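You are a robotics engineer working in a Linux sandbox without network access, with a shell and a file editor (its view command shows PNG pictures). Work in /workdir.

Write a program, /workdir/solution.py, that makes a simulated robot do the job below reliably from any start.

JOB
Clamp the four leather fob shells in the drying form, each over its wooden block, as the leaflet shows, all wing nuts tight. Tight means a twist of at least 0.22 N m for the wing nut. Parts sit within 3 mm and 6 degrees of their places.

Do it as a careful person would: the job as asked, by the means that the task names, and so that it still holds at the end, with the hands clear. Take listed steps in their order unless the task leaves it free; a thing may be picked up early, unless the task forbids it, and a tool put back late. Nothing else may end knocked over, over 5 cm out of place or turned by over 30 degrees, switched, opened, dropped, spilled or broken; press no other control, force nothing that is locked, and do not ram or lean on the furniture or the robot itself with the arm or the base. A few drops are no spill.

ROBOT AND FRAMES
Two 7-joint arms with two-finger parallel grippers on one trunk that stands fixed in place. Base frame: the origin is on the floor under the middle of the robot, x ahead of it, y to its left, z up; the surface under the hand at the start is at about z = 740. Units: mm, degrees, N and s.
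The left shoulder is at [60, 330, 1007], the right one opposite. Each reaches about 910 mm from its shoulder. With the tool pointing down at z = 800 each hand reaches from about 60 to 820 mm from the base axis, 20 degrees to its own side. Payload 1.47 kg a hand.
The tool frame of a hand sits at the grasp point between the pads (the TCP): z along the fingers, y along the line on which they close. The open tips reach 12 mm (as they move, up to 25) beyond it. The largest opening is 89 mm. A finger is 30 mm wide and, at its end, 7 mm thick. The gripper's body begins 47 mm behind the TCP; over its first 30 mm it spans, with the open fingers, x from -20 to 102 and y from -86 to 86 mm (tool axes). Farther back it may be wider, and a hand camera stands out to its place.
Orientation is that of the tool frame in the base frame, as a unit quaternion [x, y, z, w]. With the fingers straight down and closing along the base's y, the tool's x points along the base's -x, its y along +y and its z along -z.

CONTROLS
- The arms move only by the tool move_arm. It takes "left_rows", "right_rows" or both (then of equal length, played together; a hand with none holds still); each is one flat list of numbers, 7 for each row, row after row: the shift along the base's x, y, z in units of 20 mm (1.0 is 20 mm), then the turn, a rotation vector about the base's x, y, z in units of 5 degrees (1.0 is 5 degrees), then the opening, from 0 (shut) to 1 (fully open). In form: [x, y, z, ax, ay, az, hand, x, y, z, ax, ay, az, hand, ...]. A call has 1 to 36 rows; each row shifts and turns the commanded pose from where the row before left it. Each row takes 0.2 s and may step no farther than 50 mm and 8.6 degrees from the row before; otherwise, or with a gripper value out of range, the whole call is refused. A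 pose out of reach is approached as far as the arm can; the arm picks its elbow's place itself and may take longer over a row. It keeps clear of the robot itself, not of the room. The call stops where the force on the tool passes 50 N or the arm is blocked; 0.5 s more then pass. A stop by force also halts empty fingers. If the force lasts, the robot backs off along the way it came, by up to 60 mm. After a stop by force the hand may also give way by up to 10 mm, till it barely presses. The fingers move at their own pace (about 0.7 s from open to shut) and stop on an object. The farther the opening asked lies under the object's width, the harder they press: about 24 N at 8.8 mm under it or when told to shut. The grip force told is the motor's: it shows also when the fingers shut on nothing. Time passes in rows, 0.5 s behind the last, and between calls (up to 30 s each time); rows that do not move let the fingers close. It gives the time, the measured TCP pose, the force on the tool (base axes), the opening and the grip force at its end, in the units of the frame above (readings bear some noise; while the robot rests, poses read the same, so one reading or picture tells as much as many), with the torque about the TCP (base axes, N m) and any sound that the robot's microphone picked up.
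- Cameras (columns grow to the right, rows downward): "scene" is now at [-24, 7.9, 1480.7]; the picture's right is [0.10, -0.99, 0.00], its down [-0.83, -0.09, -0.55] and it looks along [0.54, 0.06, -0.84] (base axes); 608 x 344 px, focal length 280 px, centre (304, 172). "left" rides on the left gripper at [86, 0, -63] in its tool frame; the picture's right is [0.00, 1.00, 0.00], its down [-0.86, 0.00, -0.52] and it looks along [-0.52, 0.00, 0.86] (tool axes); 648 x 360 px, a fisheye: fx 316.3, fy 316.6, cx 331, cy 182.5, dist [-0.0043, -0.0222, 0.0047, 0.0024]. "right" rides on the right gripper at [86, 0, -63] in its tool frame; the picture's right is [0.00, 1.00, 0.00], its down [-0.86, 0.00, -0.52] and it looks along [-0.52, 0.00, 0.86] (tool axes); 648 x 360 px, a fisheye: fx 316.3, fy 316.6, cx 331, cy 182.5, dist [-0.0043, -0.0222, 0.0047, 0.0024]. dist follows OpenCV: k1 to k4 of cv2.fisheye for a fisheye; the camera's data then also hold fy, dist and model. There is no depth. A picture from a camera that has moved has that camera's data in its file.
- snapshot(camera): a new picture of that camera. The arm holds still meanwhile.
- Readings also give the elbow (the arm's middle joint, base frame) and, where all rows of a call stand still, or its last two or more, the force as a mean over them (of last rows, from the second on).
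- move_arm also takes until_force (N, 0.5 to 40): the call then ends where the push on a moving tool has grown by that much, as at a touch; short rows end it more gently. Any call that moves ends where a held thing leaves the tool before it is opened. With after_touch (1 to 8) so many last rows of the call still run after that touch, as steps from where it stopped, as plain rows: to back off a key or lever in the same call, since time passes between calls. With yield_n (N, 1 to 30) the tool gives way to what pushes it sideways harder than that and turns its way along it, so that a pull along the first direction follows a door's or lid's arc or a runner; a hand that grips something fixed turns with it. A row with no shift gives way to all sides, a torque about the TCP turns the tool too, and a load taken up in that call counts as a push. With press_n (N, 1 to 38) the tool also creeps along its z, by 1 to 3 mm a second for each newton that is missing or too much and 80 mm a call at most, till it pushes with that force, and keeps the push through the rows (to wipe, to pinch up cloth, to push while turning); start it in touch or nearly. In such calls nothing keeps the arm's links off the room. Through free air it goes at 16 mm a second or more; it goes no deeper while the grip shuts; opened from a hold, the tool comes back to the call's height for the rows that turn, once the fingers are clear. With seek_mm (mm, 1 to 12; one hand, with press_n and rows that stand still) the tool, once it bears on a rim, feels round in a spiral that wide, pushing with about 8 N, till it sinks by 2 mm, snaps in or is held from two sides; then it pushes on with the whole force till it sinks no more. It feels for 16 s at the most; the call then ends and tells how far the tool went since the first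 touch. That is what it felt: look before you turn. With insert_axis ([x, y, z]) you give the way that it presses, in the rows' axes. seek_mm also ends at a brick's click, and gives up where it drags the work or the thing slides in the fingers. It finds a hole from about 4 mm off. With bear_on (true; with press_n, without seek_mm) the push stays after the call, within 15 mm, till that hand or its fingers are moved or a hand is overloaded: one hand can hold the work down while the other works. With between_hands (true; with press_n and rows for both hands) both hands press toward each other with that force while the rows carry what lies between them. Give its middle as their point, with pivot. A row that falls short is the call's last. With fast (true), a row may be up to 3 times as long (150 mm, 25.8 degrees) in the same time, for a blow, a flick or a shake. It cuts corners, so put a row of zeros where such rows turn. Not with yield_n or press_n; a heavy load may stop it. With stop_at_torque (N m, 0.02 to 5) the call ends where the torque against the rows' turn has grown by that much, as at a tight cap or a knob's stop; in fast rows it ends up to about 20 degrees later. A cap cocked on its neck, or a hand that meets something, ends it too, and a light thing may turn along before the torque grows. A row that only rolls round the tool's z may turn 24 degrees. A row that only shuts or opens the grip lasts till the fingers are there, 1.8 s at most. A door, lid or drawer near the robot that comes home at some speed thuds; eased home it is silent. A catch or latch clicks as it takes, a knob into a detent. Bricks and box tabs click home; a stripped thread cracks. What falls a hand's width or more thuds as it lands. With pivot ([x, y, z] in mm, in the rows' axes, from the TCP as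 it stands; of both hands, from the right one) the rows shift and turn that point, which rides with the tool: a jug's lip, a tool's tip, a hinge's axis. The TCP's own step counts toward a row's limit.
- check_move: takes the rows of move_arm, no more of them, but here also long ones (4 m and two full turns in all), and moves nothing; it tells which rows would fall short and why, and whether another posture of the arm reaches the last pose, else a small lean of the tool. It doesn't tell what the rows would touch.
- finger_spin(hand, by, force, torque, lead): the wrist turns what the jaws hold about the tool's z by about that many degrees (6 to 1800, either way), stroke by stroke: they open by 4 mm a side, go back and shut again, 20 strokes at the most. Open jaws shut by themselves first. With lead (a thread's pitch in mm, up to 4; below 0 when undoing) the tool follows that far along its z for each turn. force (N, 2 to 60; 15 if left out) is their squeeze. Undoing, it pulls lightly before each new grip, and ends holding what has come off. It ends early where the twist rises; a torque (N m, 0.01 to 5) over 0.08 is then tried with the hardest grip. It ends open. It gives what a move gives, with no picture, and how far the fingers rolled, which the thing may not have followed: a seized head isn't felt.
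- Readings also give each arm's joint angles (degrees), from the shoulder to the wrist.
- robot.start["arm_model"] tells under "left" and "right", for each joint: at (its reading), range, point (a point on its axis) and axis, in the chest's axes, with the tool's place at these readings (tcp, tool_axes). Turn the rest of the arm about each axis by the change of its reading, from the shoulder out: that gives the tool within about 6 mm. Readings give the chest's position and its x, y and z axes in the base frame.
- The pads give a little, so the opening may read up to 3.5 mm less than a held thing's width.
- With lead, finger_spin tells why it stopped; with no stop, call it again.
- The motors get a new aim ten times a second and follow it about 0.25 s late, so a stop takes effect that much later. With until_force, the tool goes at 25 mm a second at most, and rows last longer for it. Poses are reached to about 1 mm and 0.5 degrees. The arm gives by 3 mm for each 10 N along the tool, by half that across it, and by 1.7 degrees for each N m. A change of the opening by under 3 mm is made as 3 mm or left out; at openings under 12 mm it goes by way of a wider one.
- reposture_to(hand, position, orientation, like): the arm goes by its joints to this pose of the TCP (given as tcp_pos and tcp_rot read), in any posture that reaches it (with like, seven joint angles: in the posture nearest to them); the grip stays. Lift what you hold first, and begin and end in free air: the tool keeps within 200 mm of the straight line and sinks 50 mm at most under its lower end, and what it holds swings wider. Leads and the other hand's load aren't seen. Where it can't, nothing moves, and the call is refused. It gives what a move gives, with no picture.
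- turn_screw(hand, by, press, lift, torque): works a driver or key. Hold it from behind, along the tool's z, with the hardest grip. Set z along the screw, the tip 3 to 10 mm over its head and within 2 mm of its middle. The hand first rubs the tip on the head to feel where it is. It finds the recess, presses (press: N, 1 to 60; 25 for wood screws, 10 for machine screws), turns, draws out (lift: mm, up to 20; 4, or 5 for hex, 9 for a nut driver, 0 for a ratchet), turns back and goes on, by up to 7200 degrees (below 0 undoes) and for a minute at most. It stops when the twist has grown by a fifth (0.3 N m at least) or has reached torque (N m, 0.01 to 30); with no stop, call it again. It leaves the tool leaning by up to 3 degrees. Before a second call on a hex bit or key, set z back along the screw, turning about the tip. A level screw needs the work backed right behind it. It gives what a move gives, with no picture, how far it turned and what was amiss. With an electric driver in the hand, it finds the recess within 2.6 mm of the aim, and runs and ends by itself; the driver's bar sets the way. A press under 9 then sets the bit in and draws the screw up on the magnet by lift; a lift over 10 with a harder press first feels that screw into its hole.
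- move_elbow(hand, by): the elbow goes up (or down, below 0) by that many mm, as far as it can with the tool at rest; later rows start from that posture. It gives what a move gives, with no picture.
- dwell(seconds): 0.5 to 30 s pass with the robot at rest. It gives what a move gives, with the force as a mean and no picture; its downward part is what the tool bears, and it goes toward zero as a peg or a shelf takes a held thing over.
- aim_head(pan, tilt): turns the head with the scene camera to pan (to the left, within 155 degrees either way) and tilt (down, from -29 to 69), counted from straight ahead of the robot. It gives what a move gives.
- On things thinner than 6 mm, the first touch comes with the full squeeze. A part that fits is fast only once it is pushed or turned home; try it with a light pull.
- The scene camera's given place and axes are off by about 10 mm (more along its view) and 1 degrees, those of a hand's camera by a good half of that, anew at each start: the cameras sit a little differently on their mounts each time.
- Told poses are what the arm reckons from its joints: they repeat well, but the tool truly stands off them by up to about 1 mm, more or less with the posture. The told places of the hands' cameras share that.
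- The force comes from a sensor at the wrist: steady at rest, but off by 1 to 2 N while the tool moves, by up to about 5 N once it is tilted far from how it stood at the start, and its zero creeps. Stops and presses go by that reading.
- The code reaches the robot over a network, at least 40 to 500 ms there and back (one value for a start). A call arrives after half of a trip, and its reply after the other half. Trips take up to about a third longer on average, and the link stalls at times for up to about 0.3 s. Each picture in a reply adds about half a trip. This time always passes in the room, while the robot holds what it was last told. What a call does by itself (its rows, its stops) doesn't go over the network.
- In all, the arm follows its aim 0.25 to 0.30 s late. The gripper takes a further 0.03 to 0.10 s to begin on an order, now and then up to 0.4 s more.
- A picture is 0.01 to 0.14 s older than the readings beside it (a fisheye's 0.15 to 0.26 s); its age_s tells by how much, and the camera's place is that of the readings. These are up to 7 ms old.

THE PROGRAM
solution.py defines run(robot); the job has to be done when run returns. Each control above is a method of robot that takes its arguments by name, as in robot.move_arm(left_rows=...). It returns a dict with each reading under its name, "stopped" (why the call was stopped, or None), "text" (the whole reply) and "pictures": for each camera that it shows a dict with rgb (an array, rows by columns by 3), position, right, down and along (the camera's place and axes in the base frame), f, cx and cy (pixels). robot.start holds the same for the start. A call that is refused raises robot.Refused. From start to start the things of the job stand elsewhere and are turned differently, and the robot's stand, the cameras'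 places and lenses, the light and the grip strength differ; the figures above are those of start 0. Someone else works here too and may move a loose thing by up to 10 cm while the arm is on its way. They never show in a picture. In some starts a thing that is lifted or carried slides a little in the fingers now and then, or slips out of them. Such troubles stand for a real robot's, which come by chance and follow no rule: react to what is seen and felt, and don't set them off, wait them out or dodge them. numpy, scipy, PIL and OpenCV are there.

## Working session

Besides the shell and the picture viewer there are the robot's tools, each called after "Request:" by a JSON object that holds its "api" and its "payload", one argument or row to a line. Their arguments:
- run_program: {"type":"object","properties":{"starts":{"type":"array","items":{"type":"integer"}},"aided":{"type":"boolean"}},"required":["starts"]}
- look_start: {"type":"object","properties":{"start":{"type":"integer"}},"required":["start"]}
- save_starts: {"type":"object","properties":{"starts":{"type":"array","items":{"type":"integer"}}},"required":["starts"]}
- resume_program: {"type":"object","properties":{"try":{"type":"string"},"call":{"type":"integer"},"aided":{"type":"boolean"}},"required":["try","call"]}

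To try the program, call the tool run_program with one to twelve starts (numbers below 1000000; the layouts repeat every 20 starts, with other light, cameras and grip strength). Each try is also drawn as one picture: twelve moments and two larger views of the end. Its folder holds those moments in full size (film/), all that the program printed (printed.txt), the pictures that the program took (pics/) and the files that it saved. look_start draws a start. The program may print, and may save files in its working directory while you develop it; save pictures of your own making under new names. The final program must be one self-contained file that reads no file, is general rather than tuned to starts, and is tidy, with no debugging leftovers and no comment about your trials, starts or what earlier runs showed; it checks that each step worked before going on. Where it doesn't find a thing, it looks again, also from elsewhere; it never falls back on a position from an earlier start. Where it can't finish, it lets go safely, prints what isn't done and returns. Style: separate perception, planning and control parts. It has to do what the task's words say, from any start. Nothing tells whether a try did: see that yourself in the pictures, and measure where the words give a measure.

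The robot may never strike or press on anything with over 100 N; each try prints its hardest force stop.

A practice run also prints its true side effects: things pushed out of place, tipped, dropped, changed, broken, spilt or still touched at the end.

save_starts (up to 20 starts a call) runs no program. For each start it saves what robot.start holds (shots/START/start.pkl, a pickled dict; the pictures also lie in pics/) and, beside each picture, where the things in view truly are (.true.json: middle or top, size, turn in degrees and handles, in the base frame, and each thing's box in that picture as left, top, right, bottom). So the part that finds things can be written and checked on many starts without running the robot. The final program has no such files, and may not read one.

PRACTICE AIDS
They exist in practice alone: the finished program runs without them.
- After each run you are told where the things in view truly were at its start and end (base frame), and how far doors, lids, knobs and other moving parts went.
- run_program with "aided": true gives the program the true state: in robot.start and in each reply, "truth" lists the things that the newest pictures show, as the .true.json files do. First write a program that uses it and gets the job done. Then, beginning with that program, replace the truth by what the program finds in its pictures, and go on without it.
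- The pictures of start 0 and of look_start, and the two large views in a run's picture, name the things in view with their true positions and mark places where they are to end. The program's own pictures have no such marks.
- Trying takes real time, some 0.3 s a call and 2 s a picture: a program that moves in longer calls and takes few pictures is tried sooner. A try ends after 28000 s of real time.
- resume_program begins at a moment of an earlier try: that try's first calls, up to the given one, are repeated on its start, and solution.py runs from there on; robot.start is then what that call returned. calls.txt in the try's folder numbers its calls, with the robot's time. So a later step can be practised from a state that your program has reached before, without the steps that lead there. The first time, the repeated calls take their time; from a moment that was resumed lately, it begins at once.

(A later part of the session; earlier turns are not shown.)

```bash
cd /workdir; cat src/c_perception.py
```

```text
# ======================================================================================
# Perception: shapes are found by colour, then laid onto the edges in the pictures
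# ======================================================================================

CAMERA_MOUNT = pose((86.1, 0, -63), turn(Y, -31.15) @ turn(Z, 90))

# Spreads of a guessed pose: x, y, z in mm, turns about them in degrees.
LOOSE = (10, 10, 5, 8, 8, 15)
LEVEL = (20, 20, 1, 0.01, 0.01, 6)


def blur(image, sigma):
    return cv2.GaussianBlur(image, (0, 0), sigma)


def sample(image, pixels):
    pixels = pixels.astype(np.float32)
    return cv2.remap(image, pixels[..., 0], pixels[..., 1], cv2.INTER_LINEAR, borderMode=cv2.BORDER_REPLICATE)


def fill_hull(image, pixels, value):
    cv2.fillConvexPoly(image, cv2.convexHull(np.round(pixels).astype(np.int32)), value)


def round_kernel(size):
    return cv2.getStructuringElement(cv2.MORPH_ELLIPSE, (size, size))


class Grid:
    """A level map whose columns run along x and whose rows run along y."""

    def __init__(self, low, high, cell):
        self.low, self.cell = np.array(low[:2], float), cell
        self.columns, self.rows = ((np.array(high[:2]) - self.low) / cell + 1).astype(int)

    def pixels(self, points):
        return (np.asarray(points)[..., :2] - self.low) / self.cell

    def places(self, pixels):
        return np.asarray(pixels) * self.cell + self.low

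    def all_places(self, z):
        places = self.places(np.dstack(np.meshgrid(np.arange(self.columns), np.arange(self.rows))))
        return np.dstack([places, np.full(places.shape[:2], z)])


class Optics:
    """What is learnt about one camera: how it sits on its mount, and how it shows the mat."""

    def __init__(self):
        self.correction = np.eye(4)
        self.mat_samples = []

    def mat_colour(self, tones):
        """The mat's colour as this camera shows it, over all its pictures that have much mat in them."""
        brightness, red, yellow = tones.reshape(-1, 3)[::7].T
        green = (yellow - red > 0.2) & (red < -0.03) & (brightness > np.log(40))
        if green.mean() > 0.12:
            self.mat_samples.append((np.median(red[green]), np.median(yellow[green])))
        return np.median(self.mat_samples, axis=0) if self.mat_samples else np.array([-0.13, 0.24])


class View:
    """One picture with its camera. The gap of the fingers is given for a hand's camera."""

    def __init__(self, picture, optics, gap=None):
        axes = np.column_stack([picture["right"], picture["down"], picture["along"]])
        self.told = pose(picture["position"], Rotation.from_matrix(axes).as_matrix())
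        self.tool = self.told @ inverse(CAMERA_MOUNT)
        self.optics, self.gap = optics, gap
        self.focal = np.array([picture["f"], picture.get("fy", picture["f"])])
        self.centre = np.array([picture["cx"], picture["cy"]])
        self.fisheye = picture["dist"] if picture.get("model") == "fisheye" else None
        self.rgb = blur(picture["rgb"].astype(np.float32), 0.7)
        self.size = np.array(self.rgb.shape[1::-1])
        logs = np.log(blur(self.rgb, 0.7) + 4)
        self.tones = np.dstack([logs[..., 1], logs[..., 0] - logs[..., 1], logs[..., 1] - logs[..., 2]])
        self.tones[..., 1:] -= optics.mat_colour(self.tones)

    @property
    def camera(self):
        return self.told @ self.optics.correction

    @property
    def eye(self):
        return self.camera[:3, 3]

    def project(self, points, camera=None):
        camera = self.camera if camera is None else camera
        seen = (np.asarray(points) - camera[:3, 3]) @ camera[:3, :3]
        if self.fisheye is None:
            return seen[..., :2] / np.maximum(seen[..., 2:], 1) * self.focal + self.centre
        radius = np.linalg.norm(seen[..., :2], axis=-1, keepdims=True) + 1e-9
        angle = np.arctan2(radius, seen[..., 2:])
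        bent = angle * np.polyval(np.r_[self.fisheye[::-1], 1], np.minimum(angle, 1.4) ** 2)
        return seen[..., :2] * bent / radius * self.focal + self.centre

    def on_level(self, pixels, z):
        """Where the lines of sight through these pixels meet the level z."""
        plane = (np.asarray(pixels, float) - self.centre) / self.focal
        bent = np.linalg.norm(plane, axis=-1, keepdims=True) + 1e-9
        angle = np.arctan(bent)
        if self.fisheye is not None:
            for _ in range(8):
                angle = bent / np.polyval(np.r_[self.fisheye[::-1], 1], angle ** 2)
        rays = np.concatenate([plane * np.sin(angle) / bent, np.cos(angle)], -1) @ self.camera[:3, :3].T
        return self.eye + rays * (z - self.eye[2]) / np.minimum(rays[..., 2:], -1e-3)

    def hidden(self, covers=()):
        """Mask of what the picture's border, the fingers and the covers (shape, pose) hide."""
        mask = np.ones(self.size[::-1], np.uint8)
        mask[1:-1, 1:-1] = 0
        bodies = [carry(T, body) for shape, T in covers for body in shape.bodies]
        if self.gap is not None:
            bodies += [carry(self.tool, body) for body in finger_bodies(round(self.gap))]
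            columns, rows = np.meshgrid(np.arange(self.size[0]), np.arange(self.size[1]))
            mask[np.hypot(columns - self.centre[0], rows - self.centre[1]) > self.focal[0]] = 1
        for body in bodies:
            fill_hull(mask, self.project(body), 1)
        return cv2.dilate(mask, round_kernel(7)).astype(np.float32)

    def from_above(self, grid, z, covers=()):
        """The tones of the level z on a grid, and where they are known."""
        pixels = self.project(grid.all_places(z))
        return sample(self.tones, pixels), sample(self.hidden(covers), pixels) < 0.5


class Overhead:
    """A view redrawn as from straight above its camera, true to scale on the level z."""

    def __init__(self, view, grid, z, covers):
        self.eye, self.grid, self.z = view.eye, grid, z
        self.tones, self.known = view.from_above(grid, z, covers)
        scaled = self.tones * np.float32((1, 3, 2))
        dx, dy = (cv2.Sobel(scaled, -1, i, 1 - i) / 8 for i in (1, 0))
        across = [np.linalg.norm(dx * np.cos(a) + dy * np.sin(a), axis=2) for a in np.arange(8) * np.pi / 8]
        edges = [np.tanh(np.maximum(across[k] - across[k - 4], 0) / 0.05).astype(np.float32) for k in range(8)]
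        self.edges = np.array([np.where(self.known, blur(cv2.dilate(edge, round_kernel(3)), 0.7), np.float32(0.25))
                               for edge in edges])

    def project(self, points):
        return self.grid.pixels(self.eye + (points - self.eye) * (self.z - self.eye[2]) / (points - self.eye)[..., 2:])

    def likeness(self, colour, radius):
        """How much of the colour there is near each cell, from 0 to 1."""
        like = np.exp(-0.5 * np.square((self.tones[..., 1:] - colour) / 0.09).sum(2)) * self.known
        size = radius / self.grid.cell
        return cv2.dilate(blur(like.astype(np.float32), size / 5), round_kernel(int(size / 3) * 2 + 1))


def edge_normals(corners):
    sides = np.roll(corners, -1, 0) - corners
    return unit(np.c_[sides[:, 1], -sides[:, 0]])


def contour(shape, T, view, step=3.0):
    """The shape's edges as the view would show them: points of the shape, normals in the picture, styles."""
    hulls = []
    for body in shape.drawn:
        pixels = view.project(carry(T, body))
        order = cv2.convexHull(pixels.astype(np.float32), returnPoints=False)[:, 0]
        hulls.append((body[order], pixels[order]))
    rows, from_top = [], (view.eye - T[:3, 3]) @ T[:3, 2] > 0
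    for body, (points, corners) in zip(shape.drawn, hulls):
        lengths = np.linalg.norm(np.roll(corners, -1, 0) - corners, axis=1)
        run = np.r_[0, np.cumsum(lengths)]
        along = np.arange(step / 2, run[-1], step)
        side = np.searchsorted(run, along) - 1
        share = ((along - run[side]) / lengths[side])[:, None]
        between = points[side] + share * (np.roll(points, -1, 0) - points)[side]
        pixels = corners[side] + share * (np.roll(corners, -1, 0) - corners)[side]
        outside = np.ones(len(side), bool)
        for _, other in hulls:
            if other is not corners:
                normals = edge_normals(other)
                outside &= (pixels @ normals.T - (other * normals).sum(1)).max(1) > 1
        shown = outside | (body is shape.dome and from_top)
        rows.append(np.c_[between, edge_normals(corners)[side], np.where(outside, OUTLINE, SHADE)][shown])
    marks = shape.marks[unit(view.eye - carry(T, shape.marks[:, :3])) @ T[:3, 2] * shape.marks[:, 6] > 0.3]
    places, outward = carry(T, marks[:, :3]), marks[:, 3:6] @ T[:3, :3].T
    tangents = view.project(places + 0.1 * np.cross(T[:3, 2], outward)) - view.project(places)
    rows.append(np.c_[marks[:, :3], unit(np.c_[-tangents[:, 1], tangents[:, 0]]) * marks[:, 6:7], marks[:, 7]])
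    rows = np.vstack(rows)
    return rows[:, :3], rows[:, 3:5], rows[:, 5].astype(int)


class Edges:
    """For each visible point of a shape's contour, the best edge of the picture within `reach` pixels."""

    def __init__(self, shape, T, view, hidden, reach):
        points, normals, styles = contour(shape, T, view)
        pixels = view.project(carry(T, points))
        visible = sample(hidden, pixels[:, None])[:, 0] < 0.5 if len(points) else np.zeros(0, bool)
        self.view, self.total = view, len(points)
        self.points, self.normals, self.styles = points[visible], normals[visible], styles[visible]
        self.found, self.strength = pixels[visible], np.zeros(visible.sum())
        if visible.any():
            self._search(reach)

    def _search(self, reach):
        offsets = np.arange(-reach - 2.5, reach + 2.51, 0.5)
        colours = sample(self.view.rgb, self.found[:, None] + offsets[:, None] * self.normals[:, None])
        colours /= colours.mean(1, keepdims=True) + 12
        change = colours[:, 6:-2] - colours[:, 2:-6]
        brighter = change.mean(2)
        hue = np.hypot(change[..., 0] - change[..., 1], 0.7 * (change[..., 1] - change[..., 2]))
        groove = ((colours[:, 8:] + colours[:, :-8]) / 2 - colours[:, 4:-4]).mean(2)
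        response = np.choose(self.styles[:, None], [np.hypot(brighter, 3 * hue), -brighter, 2 * groove,
                                                    brighter, (colours[:, 8:] - colours[:, :-8]).mean(2)])
        offsets = offsets[4:-4]
        peak = (response[:, 1:-1] >= response[:, :-2]) & (response[:, 1:-1] > response[:, 2:])
        merit = np.where(peak, response[:, 1:-1], 0) * np.exp(-0.5 * (offsets[1:-1] / reach) ** 2)
        best, index = merit.argmax(1) + 1, np.arange(len(merit))
        before, top, after = (response[index, best + k] for k in (-1, 0, 1))
        fine = np.clip((after - before) / (2 * np.maximum(2 * top - before - after, 1e-6)), -1, 1)
        self.found = self.found + (offsets[best] + 0.5 * fine)[:, None] * self.normals
        self.strength = np.where(merit.max(1) > 0, np.clip((top - 0.025) / 0.1, 0, 1), 0)

    def misses(self, T, camera=None):
        return ((self.view.project(carry(T, self.points), camera) - self.found) * self.normals).sum(1)

    def agreement(self, T):
        return np.sqrt(self.strength) * np.exp(-0.5 * (self.misses(T) / np.where(self.styles == SHADE, 2, 1)) ** 2)


def robust_step(misses, weights, offset, spread, softness):
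    """Gauss-Newton step for misses(step), drawn toward -offset with the given spread."""
    step, probe = np.zeros(len(offset)), 0.02
    start = misses(step)
    slopes = np.column_stack([(misses(probe * axis) - start) / probe for axis in np.eye(len(step))])
    prior = np.diag(1 / np.square(np.asarray(spread, float)))
    for _ in range(6):
        weighted = slopes.T * weights / (1 + ((start + slopes @ step) / softness) ** 2)
        step = -np.linalg.solve(weighted @ slopes + prior, weighted @ start + prior @ offset)
    return step


class Sighting:
    """A fitted pose, with the shares of its outer and inner contour that lie on edges of the pictures."""

    def __init__(self, shape, T, quality=0.0, detail=0.0, visible=0.0):
        self.shape, self.pose, self.quality, self.detail, self.visible = shape, T, quality, detail, visible

    @property
    def centre(self):
        return self.shape.centre(self.pose)

    @property
    def merit(self):
        return self.quality * (0.6 + 0.4 * self.detail) * min(self.visible + 0.4, 1)


def fit(shape, guess, views, spread, reaches=(6, 4, 2, 2), covers=(), axes=np.eye(3), start=None):
    """Lay the shape onto the views. The spread of the guess is given along `axes`."""
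    both_axes = np.kron(np.eye(2), axes)
    hidden = [view.hidden(covers) for view in views]
    T = guess if start is None else start
    for reach in reaches:
        edges = [Edges(shape, T, view, mask, reach) for view, mask in zip(views, hidden)]
        weights = np.concatenate([e.strength * np.where(e.styles == SHADE, 0.15, 1) for e in edges])
        step = robust_step(lambda s: np.concatenate([e.misses(nudged(T, both_axes @ s)) for e in edges]),
                           weights, both_axes.T @ difference(T, guess), spread, max(reach / 3, 0.7))
        T = nudged(T, both_axes @ step)
    agreements = [e.agreement(T) for e in edges]
    outer = [a[e.styles < HOLE] for a, e in zip(agreements, edges)]
    inner = np.concatenate([a[e.styles >= HOLE] for a, e in zip(agreements, edges)])
    return Sighting(shape, T, min((a.mean() for a in outer if len(a) >= 10), default=0.0),
                    inner.mean() if len(inner) >= 10 else 0.8, max(len(e.points) / max(e.total, 1) for e in edges))


def search(shape, sides, view, middle, span, covers=(), count=16, yaws=None):
    """Rough poses, best first, in which the shape may rest on one of the sides within the span round the middle."""
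    z, tile = middle[2] + min(shape.middle[2], 7), 64
    cell = 1.4 * (view.eye[2] - z) / view.focal[0]
    margin, tiles = int(2.2 * shape.radius / cell + 8), int(2 * span / cell / tile + 1)
    half = (tiles * tile / 2 + margin) * cell
    grid = Grid(np.subtract(middle, half), np.add(middle, half), cell)
    top = Overhead(view, grid, z, covers)
    likeness = top.likeness(shape.colour, shape.radius)
    windows = np.lib.stride_tricks.sliding_window_view(top.edges, (tile, tile), axis=(1, 2))
    yaw_step = np.clip(np.degrees(4 * cell / shape.radius), 3, 20)
    rests = [shape.resting(turn(Z, yaw) @ swing(side, -Z), middle[2]) for side in sides
             for yaw in np.arange(*(yaws or (0, 360 if any(side[:2]) else shape.period)), yaw_step)]
    best, which = np.zeros(likeness.shape, np.float32), np.zeros(likeness.shape, int)
    for corner in margin + tile * np.array(list(np.ndindex(tiles, tiles))):
        area = np.s_[corner[1]:corner[1] + tile, corner[0]:corner[0] + tile]
        if likeness[area].max() < 0.3:
            continue
        scores = []
        for rest in rests:
            T = shifted(rest, (*grid.places(corner + tile // 2), 0))
            points, normals, _ = contour(shape, T, top, step=2.0)
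            keep = slice(None, None, len(points) // 120 + 1)
            starts = np.round(top.project(carry(T, points[keep]))).astype(int) - tile // 2
            columns, rows = np.clip(starts, 0, np.array(windows.shape[2:0:-1]) - 1).T
            direction = np.round(np.arctan2(normals[keep, 1], normals[keep, 0]) / (np.pi / 8)).astype(int) % 8
            scores.append(windows[direction, rows, columns].mean(0))
        best[area], which[area] = np.max(scores, 0) * np.minimum(likeness[area] / 0.4, 1), np.argmax(scores, 0)
    found = []
    while len(found) < count and best.max() > 0.3:
        row, column = np.unravel_index(best.argmax(), best.shape)
        found.append(shifted(rests[which[row, column]], (*grid.places((column, row)), 0)))
        cv2.circle(best, (int(column), int(row)), int(0.2 * shape.radius / cell + 2), 0, -1)
    return found


def looks_right(sighting, view, covers=(), on_table=False):
    """Whether the picture has the shape's colour within its outline, and a wing nut on the table stands out."""
    shape, mask = sighting.shape, np.zeros(view.size[::-1], np.uint8)
    for body in shape.bodies:
        fill_hull(mask, view.project(carry(sighting.pose, body)), 1)
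    shown = view.hidden(covers) < 0.5
    inside = shown & (cv2.erode(mask, round_kernel(3)) > 0)
    around = shown & (cv2.dilate(mask, round_kernel(15)) > cv2.dilate(mask, round_kernel(7)))
    coloured = np.linalg.norm(view.tones[..., 1:] - shape.colour, axis=2) < (0.3 if shape is WASHER else 0.14)
    blends_in = on_table and shape is NUT and np.sum(coloured & around) > 0.35 * around.sum()
    return np.sum(coloured & inside) > 0.45 * inside.sum() and not blends_in


def overlap(a, b):
    """Whether two sightings cannot both be true."""
    if (a.shape is FRAME) != (b.shape is FRAME):
        return False
    return norm((a.centre - b.centre)[:2]) < 0.55 * (a.shape.radius + b.shape.radius)


def distinct(sightings):
    """The best of each group of sightings that overlap."""
    kept = []
    for sighting in sorted(sightings, key=lambda s: -s.merit):
        if not any(overlap(sighting, other) for other in kept):
            kept.append(sighting)
    return kept


def spot(shapes, view, middle, span, covers, any_side=True, on_table=True):
    """The loose parts that a view shows within the span round the middle, which also gives their level."""
    found = []
    for shape in shapes:
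        sides = shape.usual_sides + (shape.other_sides if any_side else ())
        for T in search(shape, sides, view, middle, span, covers):
            sighting = fit(shape, T, [view], LOOSE, (4, 3, 2, 2), covers)
            if sighting.merit > 0.45 and looks_right(sighting, view, covers, on_table):
                found.append(sighting)
    return distinct(found)


def find_large(shape, view, middle, span, covers=(), yaws=None, spread=LEVEL):
    """The base, the frame or the leaflet in a view, or None."""
    guesses = search(shape, shape.usual_sides, view, middle, span, covers, yaws=yaws)
    found = [fit(shape, T, [view], spread, (8, 5, 3, 2), covers) for T in guesses]
    found = [s for s in found if s.merit > 0.4 and looks_right(s, view, covers)]
    return max(found, key=lambda s: s.merit, default=None)


def refit_leaflet(guess, view, covers):
    """The leaflet's pose from a view of its foot, or the guess if that is not seen well."""
    starts = [guess @ pose((x, y, 0)) for x in (-30, -10, 10) for y in (-15, 15)]
    found = [fit(LEAFLET, guess, [view], (20, 20, 0.01, 0.01, 0.01, 2), (14, 8, 4, 2), covers, start=T) for T in starts]
    best = max(found, key=lambda s: s.quality)
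    return best.pose if best.quality > 0.7 else guess


def find_stud(over, base_top, view, covers):
    """How far the stud stands from where it is expected, under the pose `over`."""
    guess = pose((*over[:2, 3], base_top))
    seen = fit(STUD, guess, [view], (1, 1, 0.2, 0.01, 0.01, 0.01), (4, 3, 2), covers)
    return (seen.pose - guess)[:3, 3] * (1, 1, 0) * (seen.quality > 0.6 and seen.visible > 0.5)


def turned_over(shape, T):
    about_middle = pose(shape.middle, turn(X, 180)) @ pose(-shape.middle)
    return T @ about_middle


def identify(part, views):
    """What lies where the part was seen, from close views, or None. Other parts and ways of lying are tried too."""

    def best_of(guesses):
        found = [fit(shape, T, views, LOOSE, (10, 6, 4, 2, 2)) for shape, T in guesses]
        found = [s for s in found if norm((s.centre - part.centre)[:2]) < 20 + part.shape.radius]
        return max(found, key=lambda s: s.merit + 0.03 * (tilt(s.pose) < 35) + 0.05 * (s.shape is part.shape),
                   default=Sighting(part.shape, part.pose))

    best = best_of([(part.shape, part.pose)])
    if best.merit < 0.8:
        foot = (*part.centre[:2], part.shape.bottom(part.pose))
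        guesses = [(shape, T) for shape in ([FRAME] if part.shape is FRAME else SMALL_PARTS)
                   for T in search(shape, shape.usual_sides + shape.other_sides, views[-1], foot, 30, count=5)]
        best = best_of([(best.shape, best.pose)] + guesses)
    shape = best.shape
    if (0, 0, 1) in shape.other_sides:
        best = best_of([(shape, best.pose), (shape, turned_over(shape, best.pose))])
    if best.merit < 0.5 or not looks_right(best, views[-1]):
        return None
    if shape is WASHER and tilt(best.pose) > 90:
        best.pose = turned_over(shape, best.pose)
    return best


def fit_held(shape, grip, view):
    """The held part in the tool frame, given as `grip` before it may have slid or swung between the pads."""
    guess, axes = view.tool @ grip, view.tool[:3, :3]
    best = fit(shape, guess, [view], (1, 1.5, 2, 1.5, 4, 3), axes=axes)
    if best.merit < 0.75:
        pads = pose((0, 0, fingertip(view.gap) - 5))
        for swung, slid in itertools.product((0, -12, 12, -25, 25), (0, 4, 9)):
            seed = view.tool @ pads @ pose((0, 0, slid), turn(Y, swung)) @ inverse(pads) @ grip
            other = fit(shape, seed, [view], (3, 1.5, 3, 1.5, 6, 3), axes=axes)
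            if other.merit > best.merit + 0.05:
                best = other
    best.pose = inverse(view.tool) @ best.pose
    return best


def calibrate(views, seen, guess, height_spread):
    """Fit the camera's place on its mount, and the frame's pose, to views in which the frame was `seen`."""
    optics, T = views[0].optics, guess
    edges = [Edges(FRAME, FRAME.twin_nearest(S, T), view, view.hidden(), 3) for view, S in zip(views, seen)]
    for number, softness in enumerate((20, 6, 2, 1, 0.7, 0.7)):
        if number >= 3:
            edges = [Edges(FRAME, T, view, view.hidden(), 3) for view in views]

        def misses(step):
            correction = nudged(optics.correction, step[6:])
            return np.concatenate([e.misses(nudged(T, step[:6]), e.view.told @ correction) for e in edges])

        offset = np.r_[difference(T, guess), difference(optics.correction, np.eye(4))]
        spread = (30, 30, height_spread, 0.005, 0.005, 10, 5, 5, 5, 0.6, 0.6, 0.6)
        step = robust_step(misses, np.concatenate([e.strength for e in edges]), offset, spread, softness)
        T, optics.correction = nudged(T, step[:6]), nudged(optics.correction, step[6:])
    return Sighting(FRAME, T, min(e.agreement(T).mean() for e in edges if len(e.points)), 1.0, 1.0)


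BOARD_HEIGHT, UNKNOWN_HEIGHT = 7.0, 30.0


def ground_heights(view, grid, table, covers=()):
    """How high the ground may be over the table, told by its colour, and where the view shows it."""
    tones, known = view.from_above(grid, table, covers)
    tones = blur(tones, 1.0)
    lit = tones[..., 0] > np.log(20)
    mat = lit & (np.linalg.norm(tones[..., 1:] - MAT, axis=2) < 0.09)
    board = lit & (np.linalg.norm(tones[..., 1:] - WOOD, axis=2) < 0.16)
    heights = np.select([mat, board], [0, BOARD_HEIGHT], UNKNOWN_HEIGHT).astype(np.float32)
    thin_seams_removed = cv2.morphologyEx(heights, cv2.MORPH_OPEN, round_kernel(5))
    return np.maximum(thin_seams_removed, np.minimum(heights, BOARD_HEIGHT)), known


def table_corners(view, grid, table):
    """The corners of the rectangle round the mat."""
    heights, known = ground_heights(view, grid, table)
    mat = cv2.morphologyEx(((heights == 0) & known).astype(np.uint8), cv2.MORPH_OPEN, round_kernel(9))
    _, labels, stats, _ = cv2.connectedComponentsWithStats(mat)
    areas = stats[1:, cv2.CC_STAT_AREA]
    large = np.isin(labels, 1 + np.flatnonzero(areas > 0.05 * areas.max(initial=0)))
    if not large.any():
        return None
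    return grid.places(cv2.boxPoints(cv2.minAreaRect(cv2.findNonZero(large.astype(np.uint8)))))
```

```bash
cd /workdir; cat src/d_planning.py
```

```text
# ======================================================================================
# Planning: where there is room, how a part is held, and the way there
# ======================================================================================

SIDES = {"left": 1, "right": -1}
SHOULDER = {side: np.array([60.0, 330.0 * sign, 1007.0]) for side, sign in SIDES.items()}
UPPER_ARM, FOREARM, WRIST_OFFSET, HAND_LENGTH, PEDESTAL_RADIUS = 297.7, 351.2, 76.0, 247.0, 85.0
WRIST_POINTS = box((-45, 45), (-45, 45), (-62, 0), 45)
FINGERS_DOWN = np.diag([1.0, -1.0, -1.0])
TABLE_HEIGHT, WALL_HEIGHT = 740.0, 2000.0
UPRIGHT = 35  # A part that is tilted less than this stands on its foot.
LEAN_RANGE = (-20, 85)
DETOUR = 60.0  # The cost of putting a part down to take it anew.
ROW_SHIFT, ROW_TURN = 45.0, 8.0


def hand_pose(place, facing, lean=0.0):
    """Fingers down, with the camera on the side `facing`. A lean swings the fingers to that side."""
    return pose(place, turn(Z, facing) @ FINGERS_DOWN @ turn(Y, lean))


def facing_of(tool):
    return azimuth(tool[:3, 1]) + 90


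def bearing(side, place):
    return azimuth(np.asarray(place)[:2] - SHOULDER[side][:2])


def twist_of(side, tool):
    """How far the hand is turned from facing away from its shoulder."""
    return wrap(facing_of(tool) - bearing(side, tool[:3, 3]))


def posture(side, tool):
    """With the elbow up: how near the arm is to its limits of reach, bend and roll (1 is at them), and its wrist."""
    along = tool[:3, 2]
    root = tool[:3, 3] - HAND_LENGTH * along - SHOULDER[side]
    offset = unit(root * (1, 1, 0))
    for _ in range(4):
        wrist = root - WRIST_OFFSET * offset
        stretch = norm(wrist)
        cosine = (FOREARM ** 2 + stretch ** 2 - UPPER_ARM ** 2) / (2 * FOREARM * stretch)
        slope = np.arcsin(wrist[2] / stretch) - np.arccos(min(cosine, 1)) - np.radians(12.75)
        forearm = unit(wrist * (1, 1, 0)) * np.cos(slope) + Z * np.sin(slope)
        offset = unit(forearm - along * (forearm @ along))
    bend, roll = angle_between(forearm, along), azimuth(offset @ tool[:3, :3]) * SIDES[side]
    loads = [(stretch - 560) / 78, (220 - stretch) / 95, (45 - bend) / 27, (roll - 90) / 78, (-roll - 90) / 62]
    return np.maximum(loads, 0), SHOULDER[side] + wrist


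@dataclass
class Hold:
    """A part between the fingers: its pose in the tool frame, and its width there."""

    shape: Shape
    grip: np.ndarray
    width: float

    def tool_for(self, T):
        return T @ inverse(self.grip)

    @property
    def points(self):
        return carry(self.grip, box(*zip(self.shape.points.min(0), self.shape.points.max(0)), 10))

    @property
    def upright(self):
        """Whether the part stands about upright when the fingers point down."""
        return angle_between(self.grip[:3, 2], -Z) < UPRIGHT

    def put_down_leans(self):
        """Leans of the hand at which the part, let go, ends upright, or else on its side, or else as it is.

        Yields the detours that are then needed in all, and the leans with their costs.
        """
        up = self.grip[:3, 2]
        righting = (np.degrees(np.arctan2(up[0], -up[2])) + 110) % 360 - 110
        for detours, wanted, slack in ((1, righting, self.shape.topple), (2, righting - 90, 20)):
            leans = np.unique(np.clip(wanted - np.linspace(0, slack, 5), *LEAN_RANGE))
            leans = [(lean, 8 * ((wanted - lean) / slack) ** 2) for lean in leans if abs(wanted - lean) < slack + 0.1]
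            if leans and abs(up[1]) < 0.5:
                yield detours, leans
        yield 3, [(0.0, 0.0)]


class World:
    """What is known of the table and the things on it."""

    def __init__(self):
        self.table = TABLE_HEIGHT
        self.grid = Grid((-150, -1100), (1400, 1100), 3.0)
        self.ground = np.full((self.grid.rows, self.grid.columns), UNKNOWN_HEIGHT, np.float32)
        self.walls = np.zeros_like(self.ground)
        self.base = self.leaflet = None
        self.loose = []  # Sightings of the parts that are yet to be fitted.
        self.fitted = {}  # For each filled place, its part's pose in the base's frame.

    def fitted_things(self):
        return [(place.shape, self.base @ T) for place, T in self.fitted.items()]

    def things(self, without=None):
        large = [(shape, T) for shape, T in ((BASE, self.base), (LEAFLET, self.leaflet)) if T is not None]
        return large + self.fitted_things() + [(s.shape, s.pose) for s in self.loose if s is not without]

    def fence_in(self, corners):
        """Take all beyond the table's sides and far edge for a wall, and mark the arms' pedestals."""
        normals = edge_normals(corners)
        normals *= np.sign(((corners - corners.mean(0)) * normals).sum(1, keepdims=True))
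        places = self.grid.all_places(0)[..., :2]
        for corner, normal in zip(corners, normals):
            if normal[0] > normals[:, 0].min():
                self.walls[(places - corner) @ normal > -10] = WALL_HEIGHT
        for shoulder in SHOULDER.values():
            self.walls[np.linalg.norm(places - shoulder[:2], axis=2) < PEDESTAL_RADIUS] = WALL_HEIGHT

    def map_ground(self, view):
        heights, known = ground_heights(view, self.grid, self.table, self.things())
        sight = self.grid.all_places(self.table) - view.eye
        known &= np.linalg.norm(sight[..., :2], axis=2) < -1.7 * sight[..., 2]
        self.ground[known] = heights[known]

    def note(self, sightings):
        """Take in newly seen loose parts. Of two accounts of one spot, the clearer stays."""
        fitted = [Sighting(shape, T) for shape, T in self.fitted_things()]
        new = [s for s in sightings if not any(s.shape is f.shape and norm(s.centre - f.centre) < 6 for f in fitted)]
        self.loose = distinct(new + self.loose)

    def forget(self, part):
        self.loose = [s for s in self.loose if s is not part]

    def level_under(self, point):
        """The height of the table there, or of the form."""
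        if np.all(np.abs(carry(inverse(self.base), point)[:2]) < BASE.points.max(0)[:2]):
            return self.base[2, 3] + FRAME_TOP * (STEPS["frame"][0] in self.fitted)
        return self.table + BOARD_HEIGHT / 2


class Relief:
    """The heights of all that a hand might meet: `close` for the fingers, `wide` with a margin all round."""

    def __init__(self, world, without=None):
        self.world, self.grid = world, world.grid
        things = np.zeros_like(world.ground)
        bodies = [carry(T, body) for shape, T in world.things(without) for body in shape.bodies]
        for body in sorted(bodies, key=lambda points: points[:, 2].max()):
            fill_hull(things, self.grid.pixels(body), float(body[:, 2].max() - world.table))
        self.close = world.table + np.maximum(things, np.minimum(world.ground, BOARD_HEIGHT))
        self.wide = world.table + cv2.dilate(np.maximum.reduce([things, world.ground, world.walls]), round_kernel(7))

    def room(self, points, heights):
        cells = np.clip(np.round(self.grid.pixels(points)).astype(int), 0, (self.grid.columns - 1, self.grid.rows - 1))
        return (points[:, 2] - heights[cells[:, 1], cells[:, 0]]).min()

    def arm_room(self, tool, wrist, more_points=np.zeros((0, 3))):
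        return self.room(np.vstack([carry(tool, HAND_POINTS), carry(tool, more_points), wrist + WRIST_POINTS]), self.wide)

    def cost(self, side, tool):
        """How awkward the pose is for the arm; infinite if it is out of reach or there is no room for the hand."""
        loads, wrist = posture(side, tool)
        other_shoulder = SHOULDER[side] * (1, -1, 1)
        crowded = SIDES[side] * tool[1, 3] < -230 or norm((tool[:3, 3] - other_shoulder)[:2]) < 280
        room = self.arm_room(tool, wrist) if loads.max() <= 1 and not crowded else -1
        return loads.sum() + 20 * np.sum(loads ** 5) + max(25 - room, 0) / 3 if room >= 0 else np.inf

    def free_spots(self, radius, spacing=14):
        """Places on the mat with nothing within the radius."""
        distance = cv2.distanceTransform((self.wide <= self.world.table).astype(np.uint8), cv2.DIST_L2, 3)
        rows, columns = np.nonzero(distance[::spacing, ::spacing] * self.grid.cell > radius)
        return self.grid.places(np.c_[columns, rows] * spacing)


def cheapest(options):
    """Of tuples that begin with a cost, the cheapest that is possible, or None."""
    return min((option for option in options if option[0] < np.inf), key=lambda option: option[0], default=None)


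def rows_between(a, b):
    step = difference(b, a)
    return int(np.ceil(max(norm(step[:3]) / ROW_SHIFT, norm(step[3:]) / ROW_TURN)))


def blend(side, start, goal):
    """Poses from start to goal that keep off the shoulder and never wind the wrist through its limit."""
    ends = (start, goal)
    twists = np.array([twist_of(side, T) for T in ends])
    leans = np.array([to_rotvec(hand_pose(0, facing_of(T))[:3, :3].T @ T[:3, :3]) for T in ends])
    inner = min(280, *(norm(T[:2, 3] - SHOULDER[side][:2]) for T in ends))
    turned = abs(twists[1] - twists[0] + wrap(bearing(side, goal[:3, 3]) - bearing(side, start[:3, 3])))
    count = max(rows_between(start, goal), int(np.hypot(turned, norm(leans[1] - leans[0])) / ROW_TURN + 1))
    poses = []
    for share in np.linspace(0, 1, count + 1):
        weights = np.array([1 - share, share])
        place = weights @ [start[:3, 3], goal[:3, 3]]
        outward = (place - SHOULDER[side]) * (1, 1, 0)
        place += unit(outward) * max(inner - norm(outward), 0)
        poses.append(hand_pose(place, bearing(side, place) + weights @ twists) @ pose(0, from_rotvec(weights @ leans)))
    return poses


def drawn_in(side, tool, by):
    """The pose with the fingers straight down, nearer to the shoulder by that much."""
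    outward = (tool[:3, 3] - SHOULDER[side]) * (1, 1, 0)
    return hand_pose(tool[:3, 3] - unit(outward) * min(by, norm(outward) - 280), facing_of(tool))


def route(side, start, goal, carried, relief, margin=15.0):
    """Poses that take the tool and the carried points up, across and down again."""
    allowed = max(1.05, *(posture(side, T)[0].max() for T in (start, goal)))
    ceiling = max(start[2, 3], goal[2, 3], relief.world.table + 260)
    options = []
    for by in (None, 0, 120, 260):
        stations = [start, goal] if by is None else [start, drawn_in(side, start, by), drawn_in(side, goal, by), goal]
        way = [T for a, b in zip(stations, stations[1:]) for T in blend(side, a, b)]
        needs = np.array([T[2, 3] + margin - relief.arm_room(T, posture(side, T)[1], carried) for T in way])
        level = needs[needs <= ceiling].max(initial=0)
        way = [shifted(T, Z * max(level - T[2, 3], 0)) for T in way]
        faults = np.sum(needs > ceiling) + sum(posture(side, T)[0].max() > allowed for T in way)
        options.append((100 * faults + len(way) + level / 20, way))
    way = cheapest(options)[1]
    rise = way[:1] * 2 if rows_between(start, way[0]) and way[0][2, 3] > start[2, 3] + 2 else []
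    descent = [way[-1], goal] if way[-1][2, 3] > goal[2, 3] + 2 else [goal]
    return rise + way[1:-1] + (way[-1:] if len(descent) > 1 else []) + descent


def parking(side, relief):
    """A pose that leaves the form and the scene camera's view free."""
    headings = SIDES[side] * np.arange(25, -6, -10)
    poses = [hand_pose((*(SHOULDER[side] + 400 * heading_vector(h))[:2], 980), h) for h in headings]
    beside = box((-60, 60), (-130, 130), (0, 0), 20)
    return next((T for T in poses if relief.room(carry(T, beside), relief.wide) > 0), poses[-1])


def aimed(target, distance, facing, lean):
    """The tool's pose when its camera looks at the target from that distance."""
    camera = hand_pose(0, facing, lean) @ CAMERA_MOUNT
    return hand_pose(np.asarray(target) - camera[:3, 3] - distance * camera[:3, 2], facing, lean)


def viewpoint(side, relief, target, distance, facing, lean=0.0):
    """Cost and pose for a look at the target, as near to the facing and lean as is easy, or None."""
    options = []
    for turned, leaned in itertools.product(range(-180, 180, 30), (0, 15, -15, 30, 45)):
        tool = aimed(target, distance, facing + turned, lean + leaned)
        fingers_free = relief.room(carry(tool, finger_points(FULL_GAP)), relief.wide) > 10
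        options.append((relief.cost(side, tool) + abs(turned) / 20 + abs(leaned) / 4 if fingers_free else np.inf, tool))
    return cheapest(options)


def side_step(side, relief, tool, distance=75.0):
    """A pose beside this one for a second look."""
    steps = [tool[:3, :3] @ direction * (1, 1, 0) for direction in (Y, -Y, (Y - X) / 1.4, (-Y - X) / 1.4)]
    poses = [shifted(tool, distance * step) for step in steps]
    return (cheapest((relief.cost(side, T) + k / 2, T) for k, T in enumerate(poses)) or (0, tool))[1]


@dataclass
class Grasp:
    side: str
    tool: np.ndarray
    hold: Hold
    opening: float
    cost: float
    detours: int = 0


def holds(part):
    """Cost, tool pose and width for each way to take the part."""
    shape, T = part.shape, part.pose
    standing, points = tilt(T) < UPRIGHT, carry(T, shape.points)
    if shape in (FRAME, WASHER):
        styles = [(0, 0, 0), (0, 25, 14), (0, -18, 14)] if shape is WASHER and standing else [(0, 0, 0)]
    elif standing:
        styles = [(0, 0, 0), (0.35, 0, 10), (-0.35, 0, 10), (0, 25, 14), (0, -18, 14)]
    else:
        styles = [(0.8 if tilt(T) < 135 else 0, 0, 0), (0.4, -30, 18), (0, 0, 14), (0, 25, 14)]
    closings = [(T[:3, :3] @ heading_vector(heading), cost) for heading, cost in shape.closings]
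    closings += [] if standing else [(unit(T[:3, 2] * (1, 1, 0)), 10)] * (tilt(T) < 135)
    for (across, cost), sign, (offset, lean, more) in itertools.product(closings, (1, -1), styles):
        if abs(across[2]) > 0.6:
            continue
        down = -T[:3, 2] if standing else unit(across * across[2] - Z)
        axes = np.column_stack([np.cross(sign * across, down), sign * across, down])
        origin = carry(T, shape.waist if standing else shape.middle)
        local = (points - origin) @ axes
        depth = local[:, 2].max() - (shape.grip_height + FLANGE * (shape.dome is not None) if standing else 0.5)
        ahead = offset * np.ptp(local[:, 0]) / 2
        between = local[(np.abs(local[:, 0] - ahead) < 15) & (local[:, 2] < depth), 1]
        width = np.ptp(between)
        if width < FULL_GAP - 8:
            tip = pose((ahead, (between.min() + between.max()) / 2, depth - 5 * abs(np.sin(np.radians(lean)))), turn(Y, lean))
            yield cost + more, pose(origin, axes) @ tip @ pose((10 * np.sign(lean), 0, -fingertip(width))), width


def plan_placing(side, hold, place, relief, bias=lambda side, tool: 0):
    """Cost and pose in the base's frame for putting the held part straight into its place, or None."""
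    if not hold.upright:
        return None
    tools = [hold.tool_for(relief.world.base @ T) for T in place.poses()]
    return cheapest((relief.cost(side, tool) + bias(side, tool), T) for tool, T in zip(tools, place.poses()))


def plan_grasp(part, place, relief, bias=lambda side, tool: 0):
    """The best way to take the part for this place, or None. The relief leaves the part out."""
    options = []
    for (cost, tool, width), side in itertools.product(holds(part), SIDES):
        cost += relief.cost(side, tool) + bias(side, tool)
        if cost < np.inf:
            openings = [min(width + spare, FULL_GAP) for spare in (16, 12, 8)]
            rooms = [relief.room(carry(tool, finger_points(gap)), relief.close) for gap in openings]
            cramped, opening = cheapest((2 * k + 0.7 * max(-room, 0) + 4 * max(-room - 5, 0), gap)
                                        for k, (room, gap) in enumerate(zip(rooms, openings)))
            options.append(Grasp(side, tool, Hold(part.shape, inverse(tool) @ part.pose, width), opening, cost + cramped))
    best = None
    for grasp in sorted(options, key=lambda option: option.cost):
        if best is None or grasp.cost < best.cost:
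            placing = plan_placing(grasp.side, grasp.hold, place, relief)
            grasp.detours = 0 if placing else next(grasp.hold.put_down_leans())[0]
            grasp.cost += placing[0] if placing else DETOUR * grasp.detours
            best = grasp if best is None or grasp.cost < best.cost else best
    return best


def settled(shape, T, level):
    """How a part that is let go in this pose comes to lie."""
    up = T[:3, 2]
    lies = Z if tilt(T) < shape.topple + 1 else -Z if tilt(T) > 135 else unit(up * (1, 1, 0))
    return shape.resting(swing(up, lies) @ T[:3, :3], level, shape.centre(T))


def plan_put_down(side, tool, hold, place, relief):
    """The tool's pose for setting the held part on free mat, so that it can be taken better, or None."""
    world, shape, fingers = relief.world, hold.shape, finger_points(hold.width)
    spots = sorted(relief.free_spots(shape.radius + 22),
                   key=lambda spot: norm(spot - tool[:2, 3]) + norm(spot - world.base[:2, 3]))[:40]
    plans = []
    for detours, leans in hold.put_down_leans():
        options = []
        for (lean, cost), spot, twist in itertools.product(leans, spots, range(-140, 141, 20)):
            turned = hand_pose(0, bearing(side, spot) + twist, lean) @ hold.grip
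            goal = hold.tool_for(shape.resting(turned[:3, :3], world.table, spot))
            drop = max(world.table - carry(goal, fingers)[:, 2].min(), 0)
            goal = shifted(goal, Z * drop)
            way = (apart(goal, tool) + apart(goal, world.base)) / 150 + abs(twist - twist_of(side, tool)) / 90
            options.append((relief.cost(side, goal) + cost + drop + way, goal))
        for rank, (cost, goal) in enumerate(sorted(options, key=lambda option: option[0])[:120]):
            if cost == np.inf or (rank > 15 and plans and cheapest(plans)[0] < DETOUR * detours):
                break
            grasp = plan_grasp(Sighting(shape, settled(shape, goal @ hold.grip, world.table)), place, relief)
            plans.append((cost + (grasp.cost if grasp else 5 * DETOUR), goal))
        if plans and cheapest(plans)[0] < DETOUR * detours:
            break
    return cheapest(plans)[1] if plans else None


def turning_pose(stud, facing):
    """The hand on a wing nut; `stud` is the stud's point in the base's top face."""
    return hand_pose(stud + Z * (WASHER_TOP + HUB_HEIGHT + fingertip(WING_SPAN)), facing)


def plan_strokes(place, relief, bias=lambda side, tool: 0):
    """Cost, side and the facing at which the half turns of a wing nut end, or None."""
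    stud = carry(relief.world.base, place.pose[:3, 3] * (1, 1, 0))
    options = []
    for side, twist in itertools.product(SIDES, range(-150, -29, 20)):
        sweep = [turning_pose(stud, bearing(side, stud) + twist + more) for more in range(0, 181, 20)]
        options.append((max(relief.cost(side, T) for T in sweep) + bias(side, sweep[0]), side, facing_of(sweep[0])))
    return cheapest(options)


def plan_pull(world):
    """How far the base has to come toward the robot so that the hands can work at all of its studs."""
    for distance in range(0, 41, 5):
        moved = copy.copy(world)
        moved.base = shifted(world.base, -X * distance)
        relief = Relief(moved)
        plans = [plan_strokes(place, relief) for place in STEPS["wing nuts"]]
        if all(plan and plan[0] < 6 for plan in plans):
            break
    return distance
```

```bash
cd /workdir; cat src/e_control.py; cat x/hook.py; cat mk.sh; cat lib.py
```

```text
# ======================================================================================
# Control: the moves of one arm
# ======================================================================================

STILL = np.zeros(6)


class Setback(Exception):
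    """A step did not go as planned, but may be tried again."""


class Impasse(Exception):
    """The job cannot go on."""


class Arm:
    """One arm with its hand and camera."""

    def __init__(self, robot, side):
        self.robot, self.side, self.optics = robot, side, Optics()
        self.hold, self.opening = None, FULL_GAP
        self.offset = STILL  # From the told pose to the one that the camera's data give.
        self._read(robot.start)

    def _read(self, reply):
        place, rotation, self.gap, self.torque = (reply[f"{self.side}_{name}"] for name in
                                                  ("tcp_pos", "tcp_rot", "finger_gap", "ft_torque"))
        self.told = pose(place, Rotation.from_quat(rotation).as_matrix())

    @property
    def pose(self):
        return nudged(self.told, self.offset)

    def _call(self, control, **arguments):
        """Tells why the call was stopped, or None."""
        try:
            reply = getattr(self.robot, control)(**arguments)
        except self.robot.Refused as refusal:
            raise Setback(f"the {self.side} arm refused a move: {refusal}") from refusal
        self._read(reply)
        if self.hold and self.gap < 2:
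            name, self.hold = self.hold.shape.name, None
            raise Setback(f"the {name} slipped out of the fingers")
        return reply["stopped"]

    def _play(self, steps, **options):
        for first in range(0, len(steps), 36):
            rows = [float(number) for step in steps[first:first + 36]
                    for number in (*step[:3] / 20, *step[3:] / 5, min(self.opening / FULL_GAP, 1))]
            stopped = self._call("move_arm", **{self.side + "_rows": rows}, **options)
            if stopped:
                return stopped
        return None

    @property
    def carried(self):
        """Points of the fingers and of what they hold, in the tool frame."""
        if self.hold:
            return np.vstack([finger_points(self.gap), self.hold.points])
        return np.vstack([finger_points(self.gap), finger_points(self.opening)])

    def reposture(self, goal):
        """Go to a pose that faces away from the shoulder, with the elbow up and the wrist unwound."""
        shoulder_turn = -SIDES[self.side] * bearing(self.side, goal[:3, 3])
        self._call("reposture_to", hand=self.side, position=goal[:3, 3].tolist(),
                   orientation=Rotation.from_matrix(goal[:3, :3]).as_quat().tolist(),
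                   like=[shoulder_turn, -14, 0, 129, 0, 65, 0])

    def follow(self, poses, within=3.0):
        """Go through the poses in free air, and come to rest within so many mm and degrees of the last."""
        for _ in range(3):
            steps = []
            for start, goal in zip([self.pose] + poses, poses):
                count = max(rows_between(start, goal), 1)
                steps += [difference(goal, start) / count] * count
            stopped, poses = self._play(steps + [STILL]), poses[-1:]
            miss = np.linalg.norm(difference(poses[0], self.pose).reshape(2, 3), axis=1).max()
            if stopped or miss < within or miss > 25:
                break
        if stopped or miss > within + 2:
            raise Setback(f"the {self.side} arm fell short ({stopped or 'out of reach'})")

    def rise(self, height):
        start = self.pose
        self.follow([shifted(start, Z * up) for up in np.linspace(0, height, int(height / 15) + 2)[1:]], within=10)

    def feel(self, goal, force):
        """Go slowly to the goal. Tells whether a touch ended the move first."""
        step = difference(goal, self.pose)
        count = int(max(norm(step[:3]), norm(step[3:])) / 3 + 1)
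        return self._play([step / count] * count, until_force=force) is not None

    def bear_down(self, force, **options):
        self._play([STILL] * 2, press_n=force, insert_axis=[0, 0, -1], **options)

    def grip(self, width):
        """Close the fingers on something of this width, or fail."""
        self.open(0)
        if abs(self.gap - width) > 4.5:
            raise Setback(f"the fingers closed to {self.gap:.0f} mm, not {width:.0f} mm")

    def open(self, gap):
        self.hold, self.opening = None, gap
        self._play([STILL])

    def roll(self, degrees, pace=22.5, sink=0.0, **options):
        """Turn about the upright tool's axis. Tells whether the move was stopped."""
        count = int(abs(degrees) / pace + 0.99) or 1
        axis = -self.pose[:3, 2]
        return self._play([np.r_[-sink * Z, degrees * axis] / count] * count, **options) is not None

    def look(self):
        view = View(self.robot.snapshot(camera=self.side)["pictures"][self.side], self.optics, self.gap)
        self.offset = difference(view.tool, self.told)
        return view


# ---- development logger ----
import time as _time, traceback as _tb, pickle as _pk, builtins as _bi
np.set_printoptions(precision=1, suppress=True, linewidth=250)
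_S = dict(t=0.0, n=0, truth=None, t0=_time.time(), job=None)
_L = open("log.txt", "w", buffering=1)
def log(*a): _bi.print(f"[{_S['n']} {_S['t']:.0f}]", *a, file=_L)
def print(*a):
    log("PRINT", *a); _bi.print(f"[{_S['n']}]", *a)
def _p(T): return f"{T[:3,3]} yaw {azimuth(T[:3,0]):.1f} tilt {tilt(T):.1f}"
def _s(s): return "None" if s is None else f"{s.shape.name} c{s.centre} yaw {azimuth(s.pose[:3,0]):.1f} tilt {tilt(s.pose):.1f} q{s.quality:.2f} d{s.detail:.2f} v{s.visible:.2f}"
def _true(c):
    if not _S["truth"]: return ""
    t = min(_S["truth"], key=lambda t: norm(np.array(t["centre"]) - c)); return f" TRUE {t['name']} {t['centre']} yaw {t['yaw']} tilt {t['tilt']}"
class _Robot:
    def __init__(s, r): s._r = r; s.start = r.start; s.Refused = r.Refused
    def __getattr__(s, name):
        f = getattr(s._r, name)
        def call(**a):
            r = f(**a); _S["n"] += 1; _S["t"] = r.get("time_s", _S["t"])
            if name == "snapshot": _S["truth"] = r.get("truth"); log("   . snapshot", a["camera"]); return r
            side = "left" if "left_rows" in a or a.get("hand") == "left" else "right"; k = side + "_"
            T = pose(r[k + "tcp_pos"], Rotation.from_quat(r[k + "tcp_rot"]).as_matrix())
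            o = {x: y for x, y in a.items() if not x.endswith("rows") and x not in ("insert_axis", "position", "orientation", "like")}
            log("   .", name[:9], side[0], len(a.get(k + "rows", [])) // 7, o or "", T[:3, 3], f"tw {twist_of(side,T):.1f} ln {180-tilt(T):.1f} gap {r[k+'finger_gap']} F", r[k + "ft_force"], "T", r[k + "ft_torque"], "q7", r[k + "joint angles"][6], (r["stopped"] or "")[:110], *[f"{x}={y}" for x, y in r.items() if "sound" in x or "went" in x or "micro" in x])
            return r
        return call
def _wrap(owner, name, before=None, after=None):
    f = getattr(owner, name) if not isinstance(owner, dict) else owner[name]
    def g(*a, **k):
        if before: before(*a, **k)
        try: r = f(*a, **k)
        except Setback as e:
            if not getattr(e, "seen", 0): e.seen = 1; log("SETBACK in", name, e)
            raise
        if after: after(r, *a, **k)
        return r
    if isinstance(owner, dict): owner[name] = g
    else: setattr(owner, name, g)
_G = globals(); _last = {}
_wrap(_G, "fit", after=lambda r, *a, **k: _last.__setitem__("fit", r))
_wrap(_G, "identify", after=lambda r, p, v: log("identify", _s(p), "->", _s(r), _true((r or p).centre)))
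_wrap(_G, "fit_held", after=lambda r, s, g, v: log("held", difference(r.pose, g), f"q{r.quality:.2f} d{r.detail:.2f} v{r.visible:.2f}", s.centre(v.tool @ r.pose), _true(s.centre(v.tool @ r.pose))))
_wrap(_G, "find_stud", after=lambda r, *a: log("stud", r, f"q{_last['fit'].quality:.2f} v{_last['fit'].visible:.2f}"))
_wrap(_G, "calibrate", after=lambda r, v, *a: log("calibrate", _s(r), difference(v[0].optics.correction, np.eye(4)).round(2).tolist(), _true(r.centre)))
_wrap(_G, "spot", after=lambda r, *a, **k: log("spot", "; ".join(f"{s.shape.name} {s.centre.round()} t{tilt(s.pose):.0f} m{s.merit:.2f}" for s in r)))
_wrap(_G, "plan_pull", after=lambda r, *a: log("pull", r))
_wrap(Workplace, "track_form", before=lambda j, *a, **k: _last.__setitem__("b", j.world.base), after=lambda r, j, *a, **k: log("form", r, difference(j.world.base, _last["b"])[[0, 1, 2, 5]], _p(j.world.base), f"q{_last['fit'].quality:.2f} v{_last['fit'].visible:.2f}"))
_wrap(Workplace, "touch", after=lambda r, *a: log("touch", r))
_wrap(Job, "choose_grasp", after=lambda g, *a: log("grasp", g.side, g.tool[:3, 3], f"tw {twist_of(g.side,g.tool):.0f} ln {180-tilt(g.tool):.0f} w {g.hold.width:.1f}/{g.opening:.0f} cost {g.cost:.1f} det {g.detours}"))
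_wrap(Job, "home_of", after=lambda r, j, s, p: apart(inverse(j.world.base) @ s.pose, p.pose) < 15 and log("home", r is not None, s.shape.name, difference(inverse(j.world.base) @ s.pose, p.shape.twin_nearest(p.pose, inverse(j.world.base) @ s.pose)), f"m{s.merit:.2f}", _true(s.centre)))
_wrap(Job, "lower", after=lambda r, j, p, h: log("lower", r, difference(j.arm.pose @ j.arm.hold.grip, h)))
_wrap(Job, "sight_nut", after=lambda r, j, p: log("nut", _p(j.world.fitted[p]), f"q{_last['fit'].quality:.2f}", carry(inverse(j.arm.pose), (j.world.base @ j.world.fitted[p])[:3, 3]), _true(NUT.centre(j.world.base @ j.world.fitted[p]))))
for _n in ("install", "screw", "put_down", "recover", "review", "take", "insert", "examine", "draw_base_near", "withdraw"):
    _wrap(Job, _n, before=lambda j, *a, _n=_n: log("==", _n, *[f"{x.shape.name} {x.pose[:2,3]}" if isinstance(x, Place) else x for x in a if isinstance(x, (Place, float))], f"real {_time.time()-_S['t0']:.0f}"))
_wrap(Workplace, "survey", before=lambda j, t, *a, **k: log("== survey", t))
_wrap(Arm, 'follow', after=lambda r, a, poses, within=3: (lambda d: (norm(d[:3]) > 1 or norm(d[3:]) > .7) and log('miss', d))(difference(poses[-1], a.pose)))
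_look = Arm.look
def _look2(s):
    before = s.pose; v = _look(s); d = difference(v.tool, before)
    if norm(d[:3]) > .9 or norm(d[3:]) > .2: log("bias", d.round(2).tolist())
    _pk.dump(dict(gap=s.gap, correction=s.optics.correction, hold=s.hold and (s.hold.shape.name, s.hold.grip), base=_S["job"].world.base), open(f"look{_S['n']}.pk", "wb"))
    return v
Arm.look = _look2
_init = Job.__init__
def _init2(s, r): _init(s, r); _S["job"] = s
Job.__init__ = _init2
_run = run
def run(robot):
    try: _run(_Robot(robot))
    except Exception:
        log(_tb.format_exc()); _bi.print(_tb.format_exc()[-900:])
    log("END real", _time.time() - _S["t0"])
#!/bin/bash
# ./mk.sh            -> final program;  ./mk.sh x/hook.py ... -> with development parts
cd /workdir; cat src/[a-f]_*.py "$@" > solution.py; python3 -m py_compile solution.py && wc -l solution.py
import pickle,json,glob,os,sys,time
for f in sorted(glob.glob('/workdir/src/[a-f]_*.py')): exec(compile(open(f).read(),f,'exec'))
def loadp(f):
    d=pickle.load(open(f,'rb')); return list(d['pictures'].values())[0]
def save(n,im): cv2.imwrite('/workdir/v/'+n+'.png',np.ascontiguousarray(im[...,::-1]) if im.ndim==3 else im)
def draw(view,items,sc=1.5,mask=False,im=None):
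    im=np.clip(view.rgb,0,255).astype(np.uint8) if im is None else im
    im=cv2.resize((255*(im/255.)**.8).astype(np.uint8),None,fx=sc,fy=sc,interpolation=cv2.INTER_CUBIC)
    if mask:
        m=cv2.resize(view.hidden(),None,fx=sc,fy=sc)>.5; im[cv2.Canny(m.astype(np.uint8)*255,50,100)>0]=(255,0,0)
    for sh,T in items:
        P,n,K=contour(sh,T,view); uv=view.project(carry(T,P))
        for u in uv:
            x,y=np.round((u+.5)*sc-.5).astype(int)
            if 0<=x<im.shape[1] and 0<=y<im.shape[0]: im[y,x]=(0,255,255)
    return im
np.set_printoptions(precision=2,suppress=True,linewidth=200)
def truth_of(s):
    T={}
    for f in glob.glob(f'/workdir/shots/{s}/pics/*.true.json'):
        d=json.load(open(f))
        for t in (d if isinstance(d,list) else d['things']): T[(t['name'],tuple(t['centre']))]=t
    return list(T.values())
def load_view(f,optics):
    d=pickle.load(open(f,'rb')); p=list(d['pictures'].values())[0]
    if 'correction' in d and np.abs(d['correction']-np.eye(4)).max()>0: optics.correction=d['correction']
    return View(p,optics,d.get('gap'))
def views_of(s,side,names):
    o=Optics(); return [load_view(f'/workdir/runs/009_start{s}/{side}_{n}.pkl',o) for n in names]
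```

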